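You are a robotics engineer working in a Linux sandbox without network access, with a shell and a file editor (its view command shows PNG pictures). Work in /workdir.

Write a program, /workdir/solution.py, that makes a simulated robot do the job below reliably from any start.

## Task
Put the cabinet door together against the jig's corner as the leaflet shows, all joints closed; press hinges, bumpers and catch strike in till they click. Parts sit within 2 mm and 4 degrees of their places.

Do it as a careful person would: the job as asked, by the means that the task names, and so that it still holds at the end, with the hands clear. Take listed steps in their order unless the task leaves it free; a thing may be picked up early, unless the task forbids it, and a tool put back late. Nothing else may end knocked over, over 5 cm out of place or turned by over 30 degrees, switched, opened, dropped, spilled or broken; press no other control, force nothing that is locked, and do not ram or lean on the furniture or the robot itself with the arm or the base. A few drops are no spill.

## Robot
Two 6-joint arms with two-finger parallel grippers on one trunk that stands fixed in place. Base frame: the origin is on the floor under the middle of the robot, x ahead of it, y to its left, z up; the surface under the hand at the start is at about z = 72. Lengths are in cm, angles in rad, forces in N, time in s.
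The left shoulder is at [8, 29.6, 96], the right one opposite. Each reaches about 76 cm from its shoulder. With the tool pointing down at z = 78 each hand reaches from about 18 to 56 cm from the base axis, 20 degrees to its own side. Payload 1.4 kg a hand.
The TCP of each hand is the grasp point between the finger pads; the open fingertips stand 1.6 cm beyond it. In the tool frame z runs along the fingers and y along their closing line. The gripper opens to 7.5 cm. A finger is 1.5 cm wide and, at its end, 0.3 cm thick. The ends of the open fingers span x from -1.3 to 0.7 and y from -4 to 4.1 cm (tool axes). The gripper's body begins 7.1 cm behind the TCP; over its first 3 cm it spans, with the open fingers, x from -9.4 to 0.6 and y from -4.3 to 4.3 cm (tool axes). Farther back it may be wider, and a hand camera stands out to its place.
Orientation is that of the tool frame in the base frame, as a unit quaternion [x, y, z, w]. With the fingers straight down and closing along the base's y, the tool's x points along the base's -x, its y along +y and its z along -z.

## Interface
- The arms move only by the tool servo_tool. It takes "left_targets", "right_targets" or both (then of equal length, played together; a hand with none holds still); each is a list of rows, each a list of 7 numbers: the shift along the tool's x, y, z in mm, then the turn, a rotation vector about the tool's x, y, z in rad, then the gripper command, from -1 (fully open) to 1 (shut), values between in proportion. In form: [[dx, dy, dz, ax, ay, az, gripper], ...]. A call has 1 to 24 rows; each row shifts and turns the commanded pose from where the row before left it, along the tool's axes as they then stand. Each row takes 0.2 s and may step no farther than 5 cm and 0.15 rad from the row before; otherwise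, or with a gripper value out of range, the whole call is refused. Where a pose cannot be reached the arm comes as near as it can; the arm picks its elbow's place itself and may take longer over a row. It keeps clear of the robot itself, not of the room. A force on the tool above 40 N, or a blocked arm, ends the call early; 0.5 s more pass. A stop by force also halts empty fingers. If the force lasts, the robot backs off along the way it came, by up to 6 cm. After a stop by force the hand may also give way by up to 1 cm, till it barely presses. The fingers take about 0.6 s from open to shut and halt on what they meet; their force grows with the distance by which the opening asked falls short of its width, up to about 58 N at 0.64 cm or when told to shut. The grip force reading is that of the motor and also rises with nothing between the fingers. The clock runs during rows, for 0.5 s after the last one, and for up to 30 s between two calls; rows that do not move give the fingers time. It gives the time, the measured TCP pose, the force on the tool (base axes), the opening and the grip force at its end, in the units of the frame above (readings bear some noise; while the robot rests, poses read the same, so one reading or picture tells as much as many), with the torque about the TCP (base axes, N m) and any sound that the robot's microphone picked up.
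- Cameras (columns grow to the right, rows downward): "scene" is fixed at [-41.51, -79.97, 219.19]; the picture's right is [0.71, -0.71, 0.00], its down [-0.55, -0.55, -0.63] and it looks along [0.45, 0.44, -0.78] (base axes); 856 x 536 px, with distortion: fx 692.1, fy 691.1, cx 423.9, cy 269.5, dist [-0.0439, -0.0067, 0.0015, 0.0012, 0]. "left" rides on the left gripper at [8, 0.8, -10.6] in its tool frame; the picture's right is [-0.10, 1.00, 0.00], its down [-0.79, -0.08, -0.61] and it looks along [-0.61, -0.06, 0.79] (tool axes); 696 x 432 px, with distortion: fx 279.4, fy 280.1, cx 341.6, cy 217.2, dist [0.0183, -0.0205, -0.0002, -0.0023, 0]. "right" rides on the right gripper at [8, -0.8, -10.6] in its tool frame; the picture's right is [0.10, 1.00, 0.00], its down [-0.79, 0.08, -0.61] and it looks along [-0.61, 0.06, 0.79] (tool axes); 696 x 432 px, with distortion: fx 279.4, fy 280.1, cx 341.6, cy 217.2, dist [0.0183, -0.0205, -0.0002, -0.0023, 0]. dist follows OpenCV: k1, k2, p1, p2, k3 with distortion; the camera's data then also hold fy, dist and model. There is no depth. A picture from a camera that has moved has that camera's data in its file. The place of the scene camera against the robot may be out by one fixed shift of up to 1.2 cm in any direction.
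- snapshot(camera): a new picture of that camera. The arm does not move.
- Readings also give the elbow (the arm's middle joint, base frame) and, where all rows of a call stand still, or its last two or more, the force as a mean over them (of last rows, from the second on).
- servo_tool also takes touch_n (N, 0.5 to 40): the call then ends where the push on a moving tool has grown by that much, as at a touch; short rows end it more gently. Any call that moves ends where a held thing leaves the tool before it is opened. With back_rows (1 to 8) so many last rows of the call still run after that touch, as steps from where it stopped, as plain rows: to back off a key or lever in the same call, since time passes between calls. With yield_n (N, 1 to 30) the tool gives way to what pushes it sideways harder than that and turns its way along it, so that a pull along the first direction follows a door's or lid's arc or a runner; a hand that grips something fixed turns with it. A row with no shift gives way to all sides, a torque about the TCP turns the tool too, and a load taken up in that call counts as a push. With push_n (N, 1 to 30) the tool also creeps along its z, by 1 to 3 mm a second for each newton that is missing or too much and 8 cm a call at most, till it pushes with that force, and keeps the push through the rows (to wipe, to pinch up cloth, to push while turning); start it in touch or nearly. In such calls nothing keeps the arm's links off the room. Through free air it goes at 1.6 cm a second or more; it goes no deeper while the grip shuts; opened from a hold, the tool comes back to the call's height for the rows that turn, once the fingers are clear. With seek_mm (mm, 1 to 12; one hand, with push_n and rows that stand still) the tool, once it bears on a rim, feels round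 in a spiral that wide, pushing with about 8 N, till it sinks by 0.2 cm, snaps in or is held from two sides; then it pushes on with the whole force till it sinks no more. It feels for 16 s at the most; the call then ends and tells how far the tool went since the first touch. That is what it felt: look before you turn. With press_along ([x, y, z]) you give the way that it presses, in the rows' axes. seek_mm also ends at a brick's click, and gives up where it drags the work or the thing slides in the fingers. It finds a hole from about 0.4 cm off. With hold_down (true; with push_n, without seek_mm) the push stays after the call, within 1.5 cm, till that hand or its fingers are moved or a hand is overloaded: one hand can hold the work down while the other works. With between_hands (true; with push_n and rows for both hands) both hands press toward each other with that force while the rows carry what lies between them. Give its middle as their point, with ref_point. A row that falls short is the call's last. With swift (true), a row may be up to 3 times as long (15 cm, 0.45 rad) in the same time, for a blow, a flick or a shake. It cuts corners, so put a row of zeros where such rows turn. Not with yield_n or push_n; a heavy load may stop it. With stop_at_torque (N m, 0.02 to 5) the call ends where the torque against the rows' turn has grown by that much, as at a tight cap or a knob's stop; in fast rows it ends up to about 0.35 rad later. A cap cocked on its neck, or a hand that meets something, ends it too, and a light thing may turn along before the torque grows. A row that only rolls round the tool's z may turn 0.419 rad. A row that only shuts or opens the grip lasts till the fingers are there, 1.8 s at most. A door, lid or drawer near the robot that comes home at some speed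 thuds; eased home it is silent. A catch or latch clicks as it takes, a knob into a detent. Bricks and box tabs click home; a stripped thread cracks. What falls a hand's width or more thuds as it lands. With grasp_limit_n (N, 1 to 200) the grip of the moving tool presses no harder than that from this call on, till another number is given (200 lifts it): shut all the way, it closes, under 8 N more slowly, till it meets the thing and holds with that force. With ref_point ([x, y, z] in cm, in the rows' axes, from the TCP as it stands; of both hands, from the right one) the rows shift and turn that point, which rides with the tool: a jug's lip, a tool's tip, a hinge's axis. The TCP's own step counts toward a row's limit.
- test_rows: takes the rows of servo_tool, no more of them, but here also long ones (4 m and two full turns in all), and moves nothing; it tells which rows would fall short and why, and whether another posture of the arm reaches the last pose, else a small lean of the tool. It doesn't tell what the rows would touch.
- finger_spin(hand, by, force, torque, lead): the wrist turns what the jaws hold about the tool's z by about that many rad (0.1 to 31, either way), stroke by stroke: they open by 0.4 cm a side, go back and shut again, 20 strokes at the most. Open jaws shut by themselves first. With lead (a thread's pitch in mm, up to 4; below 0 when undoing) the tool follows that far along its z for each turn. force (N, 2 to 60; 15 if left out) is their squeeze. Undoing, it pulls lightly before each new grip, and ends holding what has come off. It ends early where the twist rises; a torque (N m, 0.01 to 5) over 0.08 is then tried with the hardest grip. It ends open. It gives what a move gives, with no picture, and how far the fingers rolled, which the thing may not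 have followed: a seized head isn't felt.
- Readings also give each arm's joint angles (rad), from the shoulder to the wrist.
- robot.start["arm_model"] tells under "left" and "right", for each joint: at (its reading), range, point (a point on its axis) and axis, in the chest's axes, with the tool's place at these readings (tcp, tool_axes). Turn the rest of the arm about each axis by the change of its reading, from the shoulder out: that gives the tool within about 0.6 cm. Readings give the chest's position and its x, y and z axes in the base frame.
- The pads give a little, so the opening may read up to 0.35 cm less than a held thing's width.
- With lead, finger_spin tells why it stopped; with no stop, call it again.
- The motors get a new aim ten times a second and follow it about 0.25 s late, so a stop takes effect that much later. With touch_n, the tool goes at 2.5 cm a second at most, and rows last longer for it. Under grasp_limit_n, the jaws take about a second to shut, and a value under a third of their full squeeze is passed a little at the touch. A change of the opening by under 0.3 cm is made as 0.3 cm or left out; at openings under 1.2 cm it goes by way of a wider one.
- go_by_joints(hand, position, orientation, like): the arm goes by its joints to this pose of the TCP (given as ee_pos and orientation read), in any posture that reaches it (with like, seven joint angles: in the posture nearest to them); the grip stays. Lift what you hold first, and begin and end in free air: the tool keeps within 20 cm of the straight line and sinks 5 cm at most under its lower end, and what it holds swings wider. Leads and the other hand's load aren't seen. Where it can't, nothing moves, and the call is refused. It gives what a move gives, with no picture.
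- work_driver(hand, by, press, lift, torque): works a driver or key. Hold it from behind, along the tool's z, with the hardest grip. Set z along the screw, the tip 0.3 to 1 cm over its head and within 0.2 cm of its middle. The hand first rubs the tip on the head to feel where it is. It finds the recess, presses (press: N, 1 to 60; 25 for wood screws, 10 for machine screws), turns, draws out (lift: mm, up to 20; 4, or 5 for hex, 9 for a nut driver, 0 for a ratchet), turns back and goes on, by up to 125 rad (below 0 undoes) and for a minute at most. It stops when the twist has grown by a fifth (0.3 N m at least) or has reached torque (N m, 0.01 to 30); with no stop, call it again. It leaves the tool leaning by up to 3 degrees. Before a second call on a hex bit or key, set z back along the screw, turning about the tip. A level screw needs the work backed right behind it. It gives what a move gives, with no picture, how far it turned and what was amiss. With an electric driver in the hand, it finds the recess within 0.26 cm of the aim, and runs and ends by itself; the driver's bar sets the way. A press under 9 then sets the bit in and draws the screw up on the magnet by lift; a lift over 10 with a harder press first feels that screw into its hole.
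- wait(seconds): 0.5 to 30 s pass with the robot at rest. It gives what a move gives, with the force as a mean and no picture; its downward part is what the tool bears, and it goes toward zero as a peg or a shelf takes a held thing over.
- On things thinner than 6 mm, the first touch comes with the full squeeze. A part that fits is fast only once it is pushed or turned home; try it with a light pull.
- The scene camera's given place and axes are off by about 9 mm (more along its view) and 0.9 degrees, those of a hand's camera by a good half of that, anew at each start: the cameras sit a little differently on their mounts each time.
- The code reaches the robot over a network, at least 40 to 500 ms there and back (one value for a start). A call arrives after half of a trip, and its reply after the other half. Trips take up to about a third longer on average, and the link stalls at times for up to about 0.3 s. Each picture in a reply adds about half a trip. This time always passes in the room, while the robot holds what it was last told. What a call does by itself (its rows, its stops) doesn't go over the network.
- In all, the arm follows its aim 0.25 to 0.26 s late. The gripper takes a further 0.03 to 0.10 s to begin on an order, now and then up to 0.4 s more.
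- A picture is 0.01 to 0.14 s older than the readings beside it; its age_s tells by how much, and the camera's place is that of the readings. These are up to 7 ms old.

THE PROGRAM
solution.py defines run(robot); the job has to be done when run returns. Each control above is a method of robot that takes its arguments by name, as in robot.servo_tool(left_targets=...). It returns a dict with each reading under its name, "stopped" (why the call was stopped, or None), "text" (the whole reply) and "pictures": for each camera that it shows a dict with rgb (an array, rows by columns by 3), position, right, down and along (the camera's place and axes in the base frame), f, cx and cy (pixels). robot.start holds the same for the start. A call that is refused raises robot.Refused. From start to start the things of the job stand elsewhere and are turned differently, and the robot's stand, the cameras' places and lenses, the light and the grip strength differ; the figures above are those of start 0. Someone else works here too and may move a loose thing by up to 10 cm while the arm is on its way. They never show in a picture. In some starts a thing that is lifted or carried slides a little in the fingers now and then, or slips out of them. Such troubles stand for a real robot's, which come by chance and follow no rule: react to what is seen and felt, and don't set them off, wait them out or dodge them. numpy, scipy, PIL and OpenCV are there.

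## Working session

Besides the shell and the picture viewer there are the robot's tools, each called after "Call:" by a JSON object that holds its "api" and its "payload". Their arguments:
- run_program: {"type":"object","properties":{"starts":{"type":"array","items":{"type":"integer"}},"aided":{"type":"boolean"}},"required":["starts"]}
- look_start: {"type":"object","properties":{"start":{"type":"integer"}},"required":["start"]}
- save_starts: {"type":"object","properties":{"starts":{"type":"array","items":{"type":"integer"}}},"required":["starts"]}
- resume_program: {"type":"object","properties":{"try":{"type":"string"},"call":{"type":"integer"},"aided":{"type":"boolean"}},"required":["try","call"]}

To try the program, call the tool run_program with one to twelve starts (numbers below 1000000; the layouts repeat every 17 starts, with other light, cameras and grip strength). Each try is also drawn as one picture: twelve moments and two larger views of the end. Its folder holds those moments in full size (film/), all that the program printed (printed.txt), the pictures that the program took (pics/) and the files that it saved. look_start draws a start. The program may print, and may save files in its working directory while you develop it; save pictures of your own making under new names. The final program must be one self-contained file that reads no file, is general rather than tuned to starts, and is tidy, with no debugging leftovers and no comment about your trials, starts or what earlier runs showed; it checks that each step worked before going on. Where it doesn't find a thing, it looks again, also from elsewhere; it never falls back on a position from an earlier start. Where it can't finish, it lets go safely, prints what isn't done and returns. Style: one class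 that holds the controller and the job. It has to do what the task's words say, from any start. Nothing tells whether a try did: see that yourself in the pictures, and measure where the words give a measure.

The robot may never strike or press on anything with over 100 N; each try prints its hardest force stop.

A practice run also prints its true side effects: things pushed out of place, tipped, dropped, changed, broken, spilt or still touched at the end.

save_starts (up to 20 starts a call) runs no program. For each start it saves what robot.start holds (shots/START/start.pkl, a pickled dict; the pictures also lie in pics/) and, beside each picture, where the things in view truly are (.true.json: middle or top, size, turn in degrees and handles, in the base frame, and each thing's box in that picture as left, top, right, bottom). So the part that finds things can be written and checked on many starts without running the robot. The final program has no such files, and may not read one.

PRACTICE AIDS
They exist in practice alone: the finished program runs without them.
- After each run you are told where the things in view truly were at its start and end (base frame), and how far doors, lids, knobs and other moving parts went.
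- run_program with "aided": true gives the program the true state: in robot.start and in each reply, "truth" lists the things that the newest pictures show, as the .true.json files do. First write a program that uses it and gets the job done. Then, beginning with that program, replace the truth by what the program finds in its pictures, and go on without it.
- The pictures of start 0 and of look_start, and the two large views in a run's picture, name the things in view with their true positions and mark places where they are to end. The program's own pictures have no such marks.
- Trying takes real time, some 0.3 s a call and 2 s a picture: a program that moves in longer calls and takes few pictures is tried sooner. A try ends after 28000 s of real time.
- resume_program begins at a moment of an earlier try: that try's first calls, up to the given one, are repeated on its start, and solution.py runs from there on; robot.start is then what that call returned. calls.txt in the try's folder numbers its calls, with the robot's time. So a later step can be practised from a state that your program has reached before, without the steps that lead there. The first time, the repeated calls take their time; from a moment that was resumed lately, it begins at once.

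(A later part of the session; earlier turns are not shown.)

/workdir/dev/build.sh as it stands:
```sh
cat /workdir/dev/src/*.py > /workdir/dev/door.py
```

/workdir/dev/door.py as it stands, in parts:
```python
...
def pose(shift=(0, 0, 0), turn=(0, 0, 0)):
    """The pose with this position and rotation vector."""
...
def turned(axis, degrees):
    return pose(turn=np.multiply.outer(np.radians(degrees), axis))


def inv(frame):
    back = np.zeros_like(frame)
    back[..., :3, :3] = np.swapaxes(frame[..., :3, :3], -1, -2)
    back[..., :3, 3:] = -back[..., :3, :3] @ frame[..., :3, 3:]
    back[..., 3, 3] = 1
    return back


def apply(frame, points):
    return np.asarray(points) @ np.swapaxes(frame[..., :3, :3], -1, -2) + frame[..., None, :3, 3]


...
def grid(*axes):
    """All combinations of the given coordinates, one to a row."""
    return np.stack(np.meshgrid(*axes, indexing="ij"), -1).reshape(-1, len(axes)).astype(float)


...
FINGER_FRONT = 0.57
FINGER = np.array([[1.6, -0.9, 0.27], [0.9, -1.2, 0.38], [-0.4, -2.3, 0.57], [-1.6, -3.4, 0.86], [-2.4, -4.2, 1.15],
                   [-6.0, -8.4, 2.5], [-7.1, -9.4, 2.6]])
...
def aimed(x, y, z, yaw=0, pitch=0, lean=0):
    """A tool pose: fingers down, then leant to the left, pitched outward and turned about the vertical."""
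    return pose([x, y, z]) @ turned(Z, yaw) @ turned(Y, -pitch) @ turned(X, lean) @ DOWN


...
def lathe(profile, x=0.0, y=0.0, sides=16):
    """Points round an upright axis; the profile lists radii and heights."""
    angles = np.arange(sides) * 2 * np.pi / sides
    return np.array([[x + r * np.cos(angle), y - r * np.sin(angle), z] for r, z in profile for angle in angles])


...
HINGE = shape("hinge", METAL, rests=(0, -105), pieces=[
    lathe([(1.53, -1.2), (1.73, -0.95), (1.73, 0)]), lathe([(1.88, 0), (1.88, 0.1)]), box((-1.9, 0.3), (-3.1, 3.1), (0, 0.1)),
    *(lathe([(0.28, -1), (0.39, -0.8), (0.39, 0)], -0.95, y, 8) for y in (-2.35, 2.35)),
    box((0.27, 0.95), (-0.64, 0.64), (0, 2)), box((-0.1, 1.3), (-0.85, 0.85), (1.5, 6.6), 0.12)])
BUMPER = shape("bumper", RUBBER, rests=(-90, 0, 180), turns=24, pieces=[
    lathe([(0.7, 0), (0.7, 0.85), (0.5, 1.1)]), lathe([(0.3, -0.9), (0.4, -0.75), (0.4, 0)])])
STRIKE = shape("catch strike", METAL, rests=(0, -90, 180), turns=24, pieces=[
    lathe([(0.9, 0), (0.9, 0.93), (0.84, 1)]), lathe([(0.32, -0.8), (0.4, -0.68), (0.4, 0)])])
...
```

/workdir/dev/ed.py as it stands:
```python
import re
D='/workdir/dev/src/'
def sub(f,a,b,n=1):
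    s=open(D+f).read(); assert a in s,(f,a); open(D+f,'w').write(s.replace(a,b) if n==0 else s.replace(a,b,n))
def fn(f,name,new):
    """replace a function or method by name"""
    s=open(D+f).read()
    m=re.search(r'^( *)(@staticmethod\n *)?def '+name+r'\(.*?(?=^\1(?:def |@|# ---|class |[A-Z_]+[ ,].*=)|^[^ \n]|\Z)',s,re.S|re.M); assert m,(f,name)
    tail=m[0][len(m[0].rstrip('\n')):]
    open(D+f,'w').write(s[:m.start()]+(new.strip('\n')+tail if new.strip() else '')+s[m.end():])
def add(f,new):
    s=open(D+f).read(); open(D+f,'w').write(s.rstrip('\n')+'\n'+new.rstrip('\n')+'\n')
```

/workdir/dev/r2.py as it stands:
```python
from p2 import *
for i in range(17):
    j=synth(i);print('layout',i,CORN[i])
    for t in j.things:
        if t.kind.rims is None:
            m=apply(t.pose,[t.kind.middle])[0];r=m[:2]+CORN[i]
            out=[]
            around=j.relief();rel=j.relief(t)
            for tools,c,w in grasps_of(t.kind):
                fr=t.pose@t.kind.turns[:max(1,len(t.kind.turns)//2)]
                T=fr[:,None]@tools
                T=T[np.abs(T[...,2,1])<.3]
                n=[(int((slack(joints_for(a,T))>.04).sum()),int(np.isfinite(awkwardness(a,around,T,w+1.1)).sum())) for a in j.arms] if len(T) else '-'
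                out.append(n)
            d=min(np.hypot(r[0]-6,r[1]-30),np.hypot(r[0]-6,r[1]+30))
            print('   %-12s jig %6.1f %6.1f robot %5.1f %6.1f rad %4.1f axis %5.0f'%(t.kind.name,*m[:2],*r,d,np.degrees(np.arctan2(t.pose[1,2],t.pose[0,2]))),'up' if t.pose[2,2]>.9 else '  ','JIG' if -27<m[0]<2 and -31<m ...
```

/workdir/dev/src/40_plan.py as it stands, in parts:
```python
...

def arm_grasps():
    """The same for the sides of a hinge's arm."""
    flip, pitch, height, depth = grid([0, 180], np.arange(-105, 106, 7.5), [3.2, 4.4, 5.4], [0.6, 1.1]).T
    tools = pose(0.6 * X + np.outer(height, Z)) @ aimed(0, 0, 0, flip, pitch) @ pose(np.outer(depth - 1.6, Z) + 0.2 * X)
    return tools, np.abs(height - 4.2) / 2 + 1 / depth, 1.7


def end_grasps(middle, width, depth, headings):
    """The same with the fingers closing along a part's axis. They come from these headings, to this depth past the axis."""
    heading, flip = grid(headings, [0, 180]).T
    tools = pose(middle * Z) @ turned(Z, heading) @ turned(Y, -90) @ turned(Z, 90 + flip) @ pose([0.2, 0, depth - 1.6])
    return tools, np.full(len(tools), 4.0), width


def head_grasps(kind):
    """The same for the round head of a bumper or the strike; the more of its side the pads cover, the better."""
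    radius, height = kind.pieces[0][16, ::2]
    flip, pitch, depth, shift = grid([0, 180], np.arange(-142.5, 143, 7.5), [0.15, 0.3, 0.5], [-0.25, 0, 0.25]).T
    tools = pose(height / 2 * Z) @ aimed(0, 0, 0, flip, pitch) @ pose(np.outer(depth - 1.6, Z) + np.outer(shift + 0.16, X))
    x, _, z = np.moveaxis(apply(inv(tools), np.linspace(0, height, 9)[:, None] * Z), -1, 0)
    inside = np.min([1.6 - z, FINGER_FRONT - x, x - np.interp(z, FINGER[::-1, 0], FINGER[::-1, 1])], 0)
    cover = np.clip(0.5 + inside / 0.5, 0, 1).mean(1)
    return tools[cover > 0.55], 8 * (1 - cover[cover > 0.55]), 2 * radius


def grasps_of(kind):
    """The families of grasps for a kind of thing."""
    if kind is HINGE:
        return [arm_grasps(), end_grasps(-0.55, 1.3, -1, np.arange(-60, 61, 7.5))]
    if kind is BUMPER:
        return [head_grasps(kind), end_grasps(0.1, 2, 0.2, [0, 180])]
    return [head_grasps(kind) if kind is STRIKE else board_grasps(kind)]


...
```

```bash
cd /workdir/dev; cp -r src src_bak3; cat > e.py <<'EOF'
from ed import *
f='40_plan.py'
fn(f,'arm_grasps','''
def arm_grasps():
    """The same for the sides of a hinge's arm."""
    flip, pitch, height, depth = grid([0, 180], np.arange(-165, 166, 7.5), [3.2, 4.4, 5.4], [0.6, 1.1]).T
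    tools = pose(0.6 * X + np.outer(height, Z)) @ aimed(0, 0, 0, flip, pitch) @ pose(np.outer(depth - 1.6, Z) + 0.2 * X)
    return tools, np.abs(height - 4.2) / 2 + 1 / depth, 1.7
''')
fn(f,'end_grasps','''
def under_pads(tools, points):
    """How far inside the fingers' outline these points lie, seen along the closing line."""
    x, _, z = np.moveaxis(apply(inv(tools), points), -1, 0)
    return np.min([1.6 - z, FINGER_FRONT - x, x - np.interp(z, FINGER[::-1, 0], FINGER[::-1, 1])], 0)


def end_on(middle, headings, depths, shifts):
    """Tool poses that close along a part's axis. They come from these headings, to these depths past the axis."""
    heading, flip, depth, shift = grid(headings, [0, 180], depths, shifts).T
    return (pose(middle * Z) @ turned(Z, heading) @ turned(Y, -90) @ turned(Z, 90 + flip)
            @ pose(np.outer(depth - 1.6, Z) + np.outer(shift + 0.2, X)))


def cup_grasps():
    """Grasps across a hinge's cup, beside the foot of its arm."""
    tools = end_on(-0.55, np.arange(-60, 61, 7.5), [-0.9, -0.6, -0.3, 0], np.arange(-1.5, 1.6, 0.5))
    cover = (under_pads(tools, lathe([(0.8, 0), (1.1, 0), (1.4, 0)], sides=24)) > 0).mean(1)
    good = (cover > 0.14) & (under_pads(tools, grid([0.27, 0.6, 0.95], [-0.64, 0, 0.64], [0])).max(1) < -0.25)
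    return tools[good], 1 / cover[good], 1.3
''')
sub(f,'''    x, _, z = np.moveaxis(apply(inv(tools), np.linspace(0, height, 9)[:, None] * Z), -1, 0)
    inside = np.min([1.6 - z, FINGER_FRONT - x, x - np.interp(z, FINGER[::-1, 0], FINGER[::-1, 1])], 0)
    cover = np.clip(0.5 + inside / 0.5, 0, 1).mean(1)
''','''    cover = np.clip(0.5 + under_pads(tools, np.linspace(0, height, 9)[:, None] * Z) / 0.5, 0, 1).mean(1)
''')
sub(f,'end_grasps(-0.55, 1.3, -1, np.arange(-60, 61, 7.5))','cup_grasps()')
sub(f,'end_grasps(0.1, 2, 0.2, [0, 180])','(end_on(0.1, [0, 180], [0.2], [0]), np.full(4, 4.0), 2)')
EOF
python3 e.py; sh build.sh; python3 -c "
from devrun import *
for k in (HINGE,BUMPER,STRIKE): print([(len(t),c.min().round(1),c.max().round(1)) for t,c,w in grasps_of(k)])
"; python3 r2.py | grep -v strike | grep -v JIG | grep -E "layout|hinge"
```

```text
[(540, np.float64(1.0), np.float64(2.3)), (6, np.float64(4.2), np.float64(5.1))]
[(702, np.float64(0.0), np.float64(2.7)), (4, np.float64(4.0), np.float64(4.0))]
[(702, np.float64(0.0), np.float64(2.8))]
layout 0 (46.4, 23.8)
   hinge        jig  -16.5  -60.5 robot  29.9  -36.7 rad 24.9 axis   127        [[(46, 0), (154, 6)], [(0, 0), (3, 0)]]
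   hinge        jig   15.4  -44.0 robot  61.8  -20.2 rad 56.7 axis    49        [[(0, 0), (38, 3)], [(0, 0), (3, 0)]]
layout 1 (56.4, 18.8)
   hinge        jig   -2.6  -39.5 robot  53.8  -20.7 rad 48.6 axis     0 up     [[(0, 0), (60, 51)], '-']
   hinge        jig   -1.5  -52.8 robot  54.9  -34.0 rad 49.1 axis   117        [[(0, 0), (132, 36)], [(0, 0), (3, 0)]]
layout 2 (56.4, 18.8)
   hinge        jig   -9.6  -58.8 robot  46.8  -40.0 rad 42.0 axis  -169        [[(0, 0), (74, 27)], [(0, 0), (3, 0)]]
   hinge        jig   -0.4  -41.7 robot  56.0  -22.9 rad 50.6 axis  -118        [[(0, 0), (121, 48)], [(1, 0), (3, 0)]]
layout 3 (61.4, 18.8)
   hinge        jig  -11.1  -59.1 robot  50.2  -40.2 rad 45.4 axis  -177        [[(0, 0), (68, 27)], [(0, 0), (3, 0)]]
   hinge        jig   14.4  -56.6 robot  75.8  -37.8 rad 70.3 axis  -131        [[(0, 0), (0, 0)], [(0, 0), (1, 0)]]
layout 4 (51.4, 13.8)
   hinge        jig  -16.8  -59.6 robot  34.6  -45.8 rad 32.7 axis    -9        [[(0, 0), (78, 43)], [(0, 0), (3, 0)]]
   hinge        jig    7.8  -57.2 robot  59.1  -43.5 rad 54.8 axis   173        [[(0, 0), (57, 21)], [(0, 0), (1, 0)]]
layout 5 (46.4, 28.8)
   hinge        jig    6.2  -59.8 robot  52.6  -30.9 rad 46.7 axis  -176        [[(0, 0), (66, 23)], [(0, 0), (3, 0)]]
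   hinge        jig   10.4  -45.0 robot  56.8  -16.2 rad 52.6 axis   109        [[(49, 0), (82, 19)], [(0, 0), (3, 0)]]
layout 6 (46.4, 13.8)
   hinge        jig    7.2  -57.2 robot  53.6  -43.5 rad 49.5 axis    67        [[(0, 0), (148, 55)], [(0, 0), (3, 0)]]
   hinge        jig   13.9  -59.9 robot  60.3  -46.0 rad 56.7 axis   -28        [[(0, 0), (35, 9)], [(0, 0), (0, 0)]]
layout 7 (51.4, 13.8)
   hinge        jig    0.8  -49.1 robot  52.1  -35.3 rad 46.5 axis   -72        [[(0, 0), (121, 46)], [(0, 0), (3, 0)]]
   hinge        jig    7.9  -59.0 robot  59.2  -45.2 rad 55.4 axis    88        [[(0, 0), (11, 2)], [(0, 0), (3, 0)]]
layout 8 (51.4, 28.8)
   hinge        jig  -22.5  -61.8 robot  28.9  -33.0 rad 23.2 axis    68        [[(39, 0), (178, 4)], [(1, 0), (0, 0)]]
   hinge        jig   11.6  -51.4 robot  63.0  -22.6 rad 57.5 axis   161        [[(0, 0), (57, 17)], [(0, 0), (3, 0)]]
layout 9 (51.4, 28.8)
   hinge        jig  -11.6  -60.2 robot  39.8  -31.4 rad 33.8 axis     6        [[(0, 0), (74, 20)], [(2, 0), (3, 0)]]
   hinge        jig   11.2  -56.5 robot  62.6  -27.7 rad 56.7 axis   163        [[(0, 0), (58, 18)], [(0, 0), (3, 0)]]
layout 10 (56.4, 33.8)
   hinge        jig   -9.5  -61.9 robot  46.9  -28.1 rad 41.0 axis  -100        [[(0, 0), (193, 28)], [(0, 0), (3, 0)]]
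   hinge        jig   10.6  -48.7 robot  67.0  -14.9 rad 62.9 axis   119        [[(1, 0), (0, 0)], [(0, 0), (3, 0)]]
layout 11 (46.4, 33.8)
   hinge        jig    6.1  -53.2 robot  52.5  -19.5 rad 47.7 axis    19        [[(0, 0), (50, 26)], [(2, 0), (2, 0)]]
   hinge        jig   16.5  -46.0 robot  62.9  -12.2 rad 59.7 axis    11        [[(0, 0), (34, 4)], [(0, 0), (0, 0)]]
layout 12 (51.4, 23.8)
   hinge        jig    9.1  -35.8 robot  60.5  -11.9 rad 57.5 axis   121        [[(52, 0), (0, 0)], [(0, 0), (3, 0)]]
   hinge        jig   10.6  -53.9 robot  62.0  -30.1 rad 56.1 axis    95        [[(0, 0), (0, 0)], [(0, 0), (3, 0)]]
layout 13 (51.4, 23.8)
   hinge        jig    0.0  -43.0 robot  51.4  -19.2 rad 46.7 axis   -67        [[(31, 0), (156, 71)], [(0, 0), (3, 0)]]
   hinge        jig   13.7  -54.5 robot  65.1  -30.7 rad 59.2 axis  -144        [[(0, 0), (58, 2)], [(0, 0), (3, 0)]]
layout 14 (51.4, 23.8)
   hinge        jig   12.7  -40.2 robot  64.1  -16.4 rad 59.7 axis   158        [[(26, 0), (56, 7)], [(0, 0), (3, 0)]]
   hinge        jig   14.6  -49.8 robot  66.0  -25.9 rad 60.2 axis   130        [[(0, 0), (52, 7)], [(0, 0), (3, 0)]]
layout 15 (51.4, 33.8)
   hinge        jig  -15.1  -61.5 robot  36.2  -27.7 rad 30.3 axis   119        [[(50, 6), (188, 41)], [(0, 0), (2, 0)]]
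   hinge        jig   15.1  -52.8 robot  66.5  -19.0 rad 61.5 axis  -159        [[(0, 0), (54, 10)], [(0, 0), (0, 0)]]
layout 16 (51.4, 23.8)
   hinge        jig   -0.4  -54.4 robot  51.0  -30.6 rad 45.1 axis    31        [[(0, 0), (58, 33)], [(0, 0), (3, 0)]]
   hinge        jig   16.1  -39.2 robot  67.5  -15.4 rad 63.2 axis  -102        [[(0, 0), (5, 0)], [(0, 0), (3, 0)]]
```

```bash
cd /workdir/dev; cat > e.py <<'EOF'
from ed import *
f='40_plan.py'
fn(f,'cup_grasps','''
def cup_grasps():
    """Grasps across the rim of a hinge's cup and the pin next to it, clear of the foot of the arm."""
    tools = end_on(-0.55, np.arange(-52.5, 53, 7.5), np.arange(-0.9, 0.7, 0.25), np.arange(-2.25, 2.3, 0.25))
    rim_cover = under_pads(tools, lathe([(1.45, 0)], sides=48)).max(1)
    pin_cover = under_pads(tools, [[-0.95, -2.35, 0], [-0.95, 2.35, 0]]).max(1)
    foot = -under_pads(tools, grid([0.27, 0.6, 0.95], [-0.64, 0, 0.64], [0])).max(1)
    margin = np.minimum(foot, np.maximum(rim_cover, pin_cover + 0.15) + 0.5 * np.clip(np.minimum(rim_cover, pin_cover), -0.2, 0.3))
    return tools[margin > 0.35], 2 / margin[margin > 0.35], 1.25
''')
EOF
python3 e.py; sh build.sh; python3 -c "
from devrun import *
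for k in (HINGE,): print([(len(t),c.min().round(1),c.max().round(1)) for t,c,w in grasps_of(k)])
"; sed -i 's/w+1.1/w+(1.9 if w==1.25 else 1.1)/' r2.py; python3 r2.py | grep -v strike | grep -v JIG | grep -E "layout|hinge"
```

```text
[(540, np.float64(1.0), np.float64(2.3)), (302, np.float64(1.8), np.float64(5.6))]
layout 0 (46.4, 23.8)
   hinge        jig  -16.5  -60.5 robot  29.9  -36.7 rad 24.9 axis   127        [[(46, 0), (154, 6)], [(0, 0), (245, 20)]]
   hinge        jig   15.4  -44.0 robot  61.8  -20.2 rad 56.7 axis    49        [[(0, 0), (38, 3)], [(0, 0), (56, 8)]]
layout 1 (56.4, 18.8)
   hinge        jig   -2.6  -39.5 robot  53.8  -20.7 rad 48.6 axis     0 up     [[(0, 0), (60, 51)], '-']
   hinge        jig   -1.5  -52.8 robot  54.9  -34.0 rad 49.1 axis   117        [[(0, 0), (132, 36)], [(0, 0), (57, 13)]]
layout 2 (56.4, 18.8)
   hinge        jig   -9.6  -58.8 robot  46.8  -40.0 rad 42.0 axis  -169        [[(0, 0), (74, 27)], [(0, 0), (184, 31)]]
   hinge        jig   -0.4  -41.7 robot  56.0  -22.9 rad 50.6 axis  -118        [[(0, 0), (121, 48)], [(0, 0), (57, 13)]]
layout 3 (61.4, 18.8)
   hinge        jig  -11.1  -59.1 robot  50.2  -40.2 rad 45.4 axis  -177        [[(0, 0), (68, 27)], [(0, 0), (175, 31)]]
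   hinge        jig   14.4  -56.6 robot  75.8  -37.8 rad 70.3 axis  -131        [[(0, 0), (0, 0)], [(0, 0), (0, 0)]]
layout 4 (51.4, 13.8)
   hinge        jig  -16.8  -59.6 robot  34.6  -45.8 rad 32.7 axis    -9        [[(0, 0), (78, 43)], [(0, 0), (224, 16)]]
   hinge        jig    7.8  -57.2 robot  59.1  -43.5 rad 54.8 axis   173        [[(0, 0), (57, 21)], [(0, 0), (56, 25)]]
layout 5 (46.4, 28.8)
   hinge        jig    6.2  -59.8 robot  52.6  -30.9 rad 46.7 axis  -176        [[(0, 0), (66, 23)], [(0, 0), (219, 22)]]
   hinge        jig   10.4  -45.0 robot  56.8  -16.2 rad 52.6 axis   109        [[(49, 0), (82, 19)], [(0, 0), (57, 13)]]
layout 6 (46.4, 13.8)
   hinge        jig    7.2  -57.2 robot  53.6  -43.5 rad 49.5 axis    67        [[(0, 0), (148, 55)], [(0, 0), (57, 13)]]
   hinge        jig   13.9  -59.9 robot  60.3  -46.0 rad 56.7 axis   -28        [[(0, 0), (35, 9)], [(0, 0), (0, 0)]]
layout 7 (51.4, 13.8)
   hinge        jig    0.8  -49.1 robot  52.1  -35.3 rad 46.5 axis   -72        [[(0, 0), (121, 46)], [(0, 0), (57, 13)]]
   hinge        jig    7.9  -59.0 robot  59.2  -45.2 rad 55.4 axis    88        [[(0, 0), (11, 2)], [(0, 0), (57, 8)]]
layout 8 (51.4, 28.8)
   hinge        jig  -22.5  -61.8 robot  28.9  -33.0 rad 23.2 axis    68        [[(39, 0), (178, 4)], [(3, 0), (72, 1)]]
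   hinge        jig   11.6  -51.4 robot  63.0  -22.6 rad 57.5 axis   161        [[(0, 0), (57, 17)], [(0, 0), (151, 30)]]
layout 9 (51.4, 28.8)
   hinge        jig  -11.6  -60.2 robot  39.8  -31.4 rad 33.8 axis     6        [[(0, 0), (74, 20)], [(22, 0), (251, 32)]]
   hinge        jig   11.2  -56.5 robot  62.6  -27.7 rad 56.7 axis   163        [[(0, 0), (58, 18)], [(0, 0), (125, 15)]]
layout 10 (56.4, 33.8)
   hinge        jig   -9.5  -61.9 robot  46.9  -28.1 rad 41.0 axis  -100        [[(0, 0), (193, 28)], [(0, 0), (63, 13)]]
   hinge        jig   10.6  -48.7 robot  67.0  -14.9 rad 62.9 axis   119        [[(1, 0), (0, 0)], [(0, 0), (56, 12)]]
layout 11 (46.4, 33.8)
   hinge        jig    6.1  -53.2 robot  52.5  -19.5 rad 47.7 axis    19        [[(0, 0), (50, 26)], [(31, 3), (120, 31)]]
   hinge        jig   16.5  -46.0 robot  62.9  -12.2 rad 59.7 axis    11        [[(0, 0), (34, 4)], [(0, 0), (0, 0)]]
layout 12 (51.4, 23.8)
   hinge        jig    9.1  -35.8 robot  60.5  -11.9 rad 57.5 axis   121        [[(52, 0), (0, 0)], [(0, 0), (57, 9)]]
   hinge        jig   10.6  -53.9 robot  62.0  -30.1 rad 56.1 axis    95        [[(0, 0), (0, 0)], [(0, 0), (57, 13)]]
layout 13 (51.4, 23.8)
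   hinge        jig    0.0  -43.0 robot  51.4  -19.2 rad 46.7 axis   -67        [[(31, 0), (156, 71)], [(0, 0), (57, 13)]]
   hinge        jig   13.7  -54.5 robot  65.1  -30.7 rad 59.2 axis  -144        [[(0, 0), (58, 2)], [(0, 0), (57, 13)]]
layout 14 (51.4, 23.8)
   hinge        jig   12.7  -40.2 robot  64.1  -16.4 rad 59.7 axis   158        [[(26, 0), (56, 7)], [(0, 0), (151, 23)]]
   hinge        jig   14.6  -49.8 robot  66.0  -25.9 rad 60.2 axis   130        [[(0, 0), (52, 7)], [(0, 0), (57, 13)]]
layout 15 (51.4, 33.8)
   hinge        jig  -15.1  -61.5 robot  36.2  -27.7 rad 30.3 axis   119        [[(50, 6), (188, 41)], [(0, 0), (100, 10)]]
   hinge        jig   15.1  -52.8 robot  66.5  -19.0 rad 61.5 axis  -159        [[(0, 0), (54, 10)], [(0, 0), (0, 0)]]
layout 16 (51.4, 23.8)
   hinge        jig   -0.4  -54.4 robot  51.0  -30.6 rad 45.1 axis    31        [[(0, 0), (58, 33)], [(0, 0), (151, 31)]]
   hinge        jig   16.1  -39.2 robot  67.5  -15.4 rad 63.2 axis  -102        [[(0, 0), (5, 0)], [(0, 0), (56, 0)]]
```

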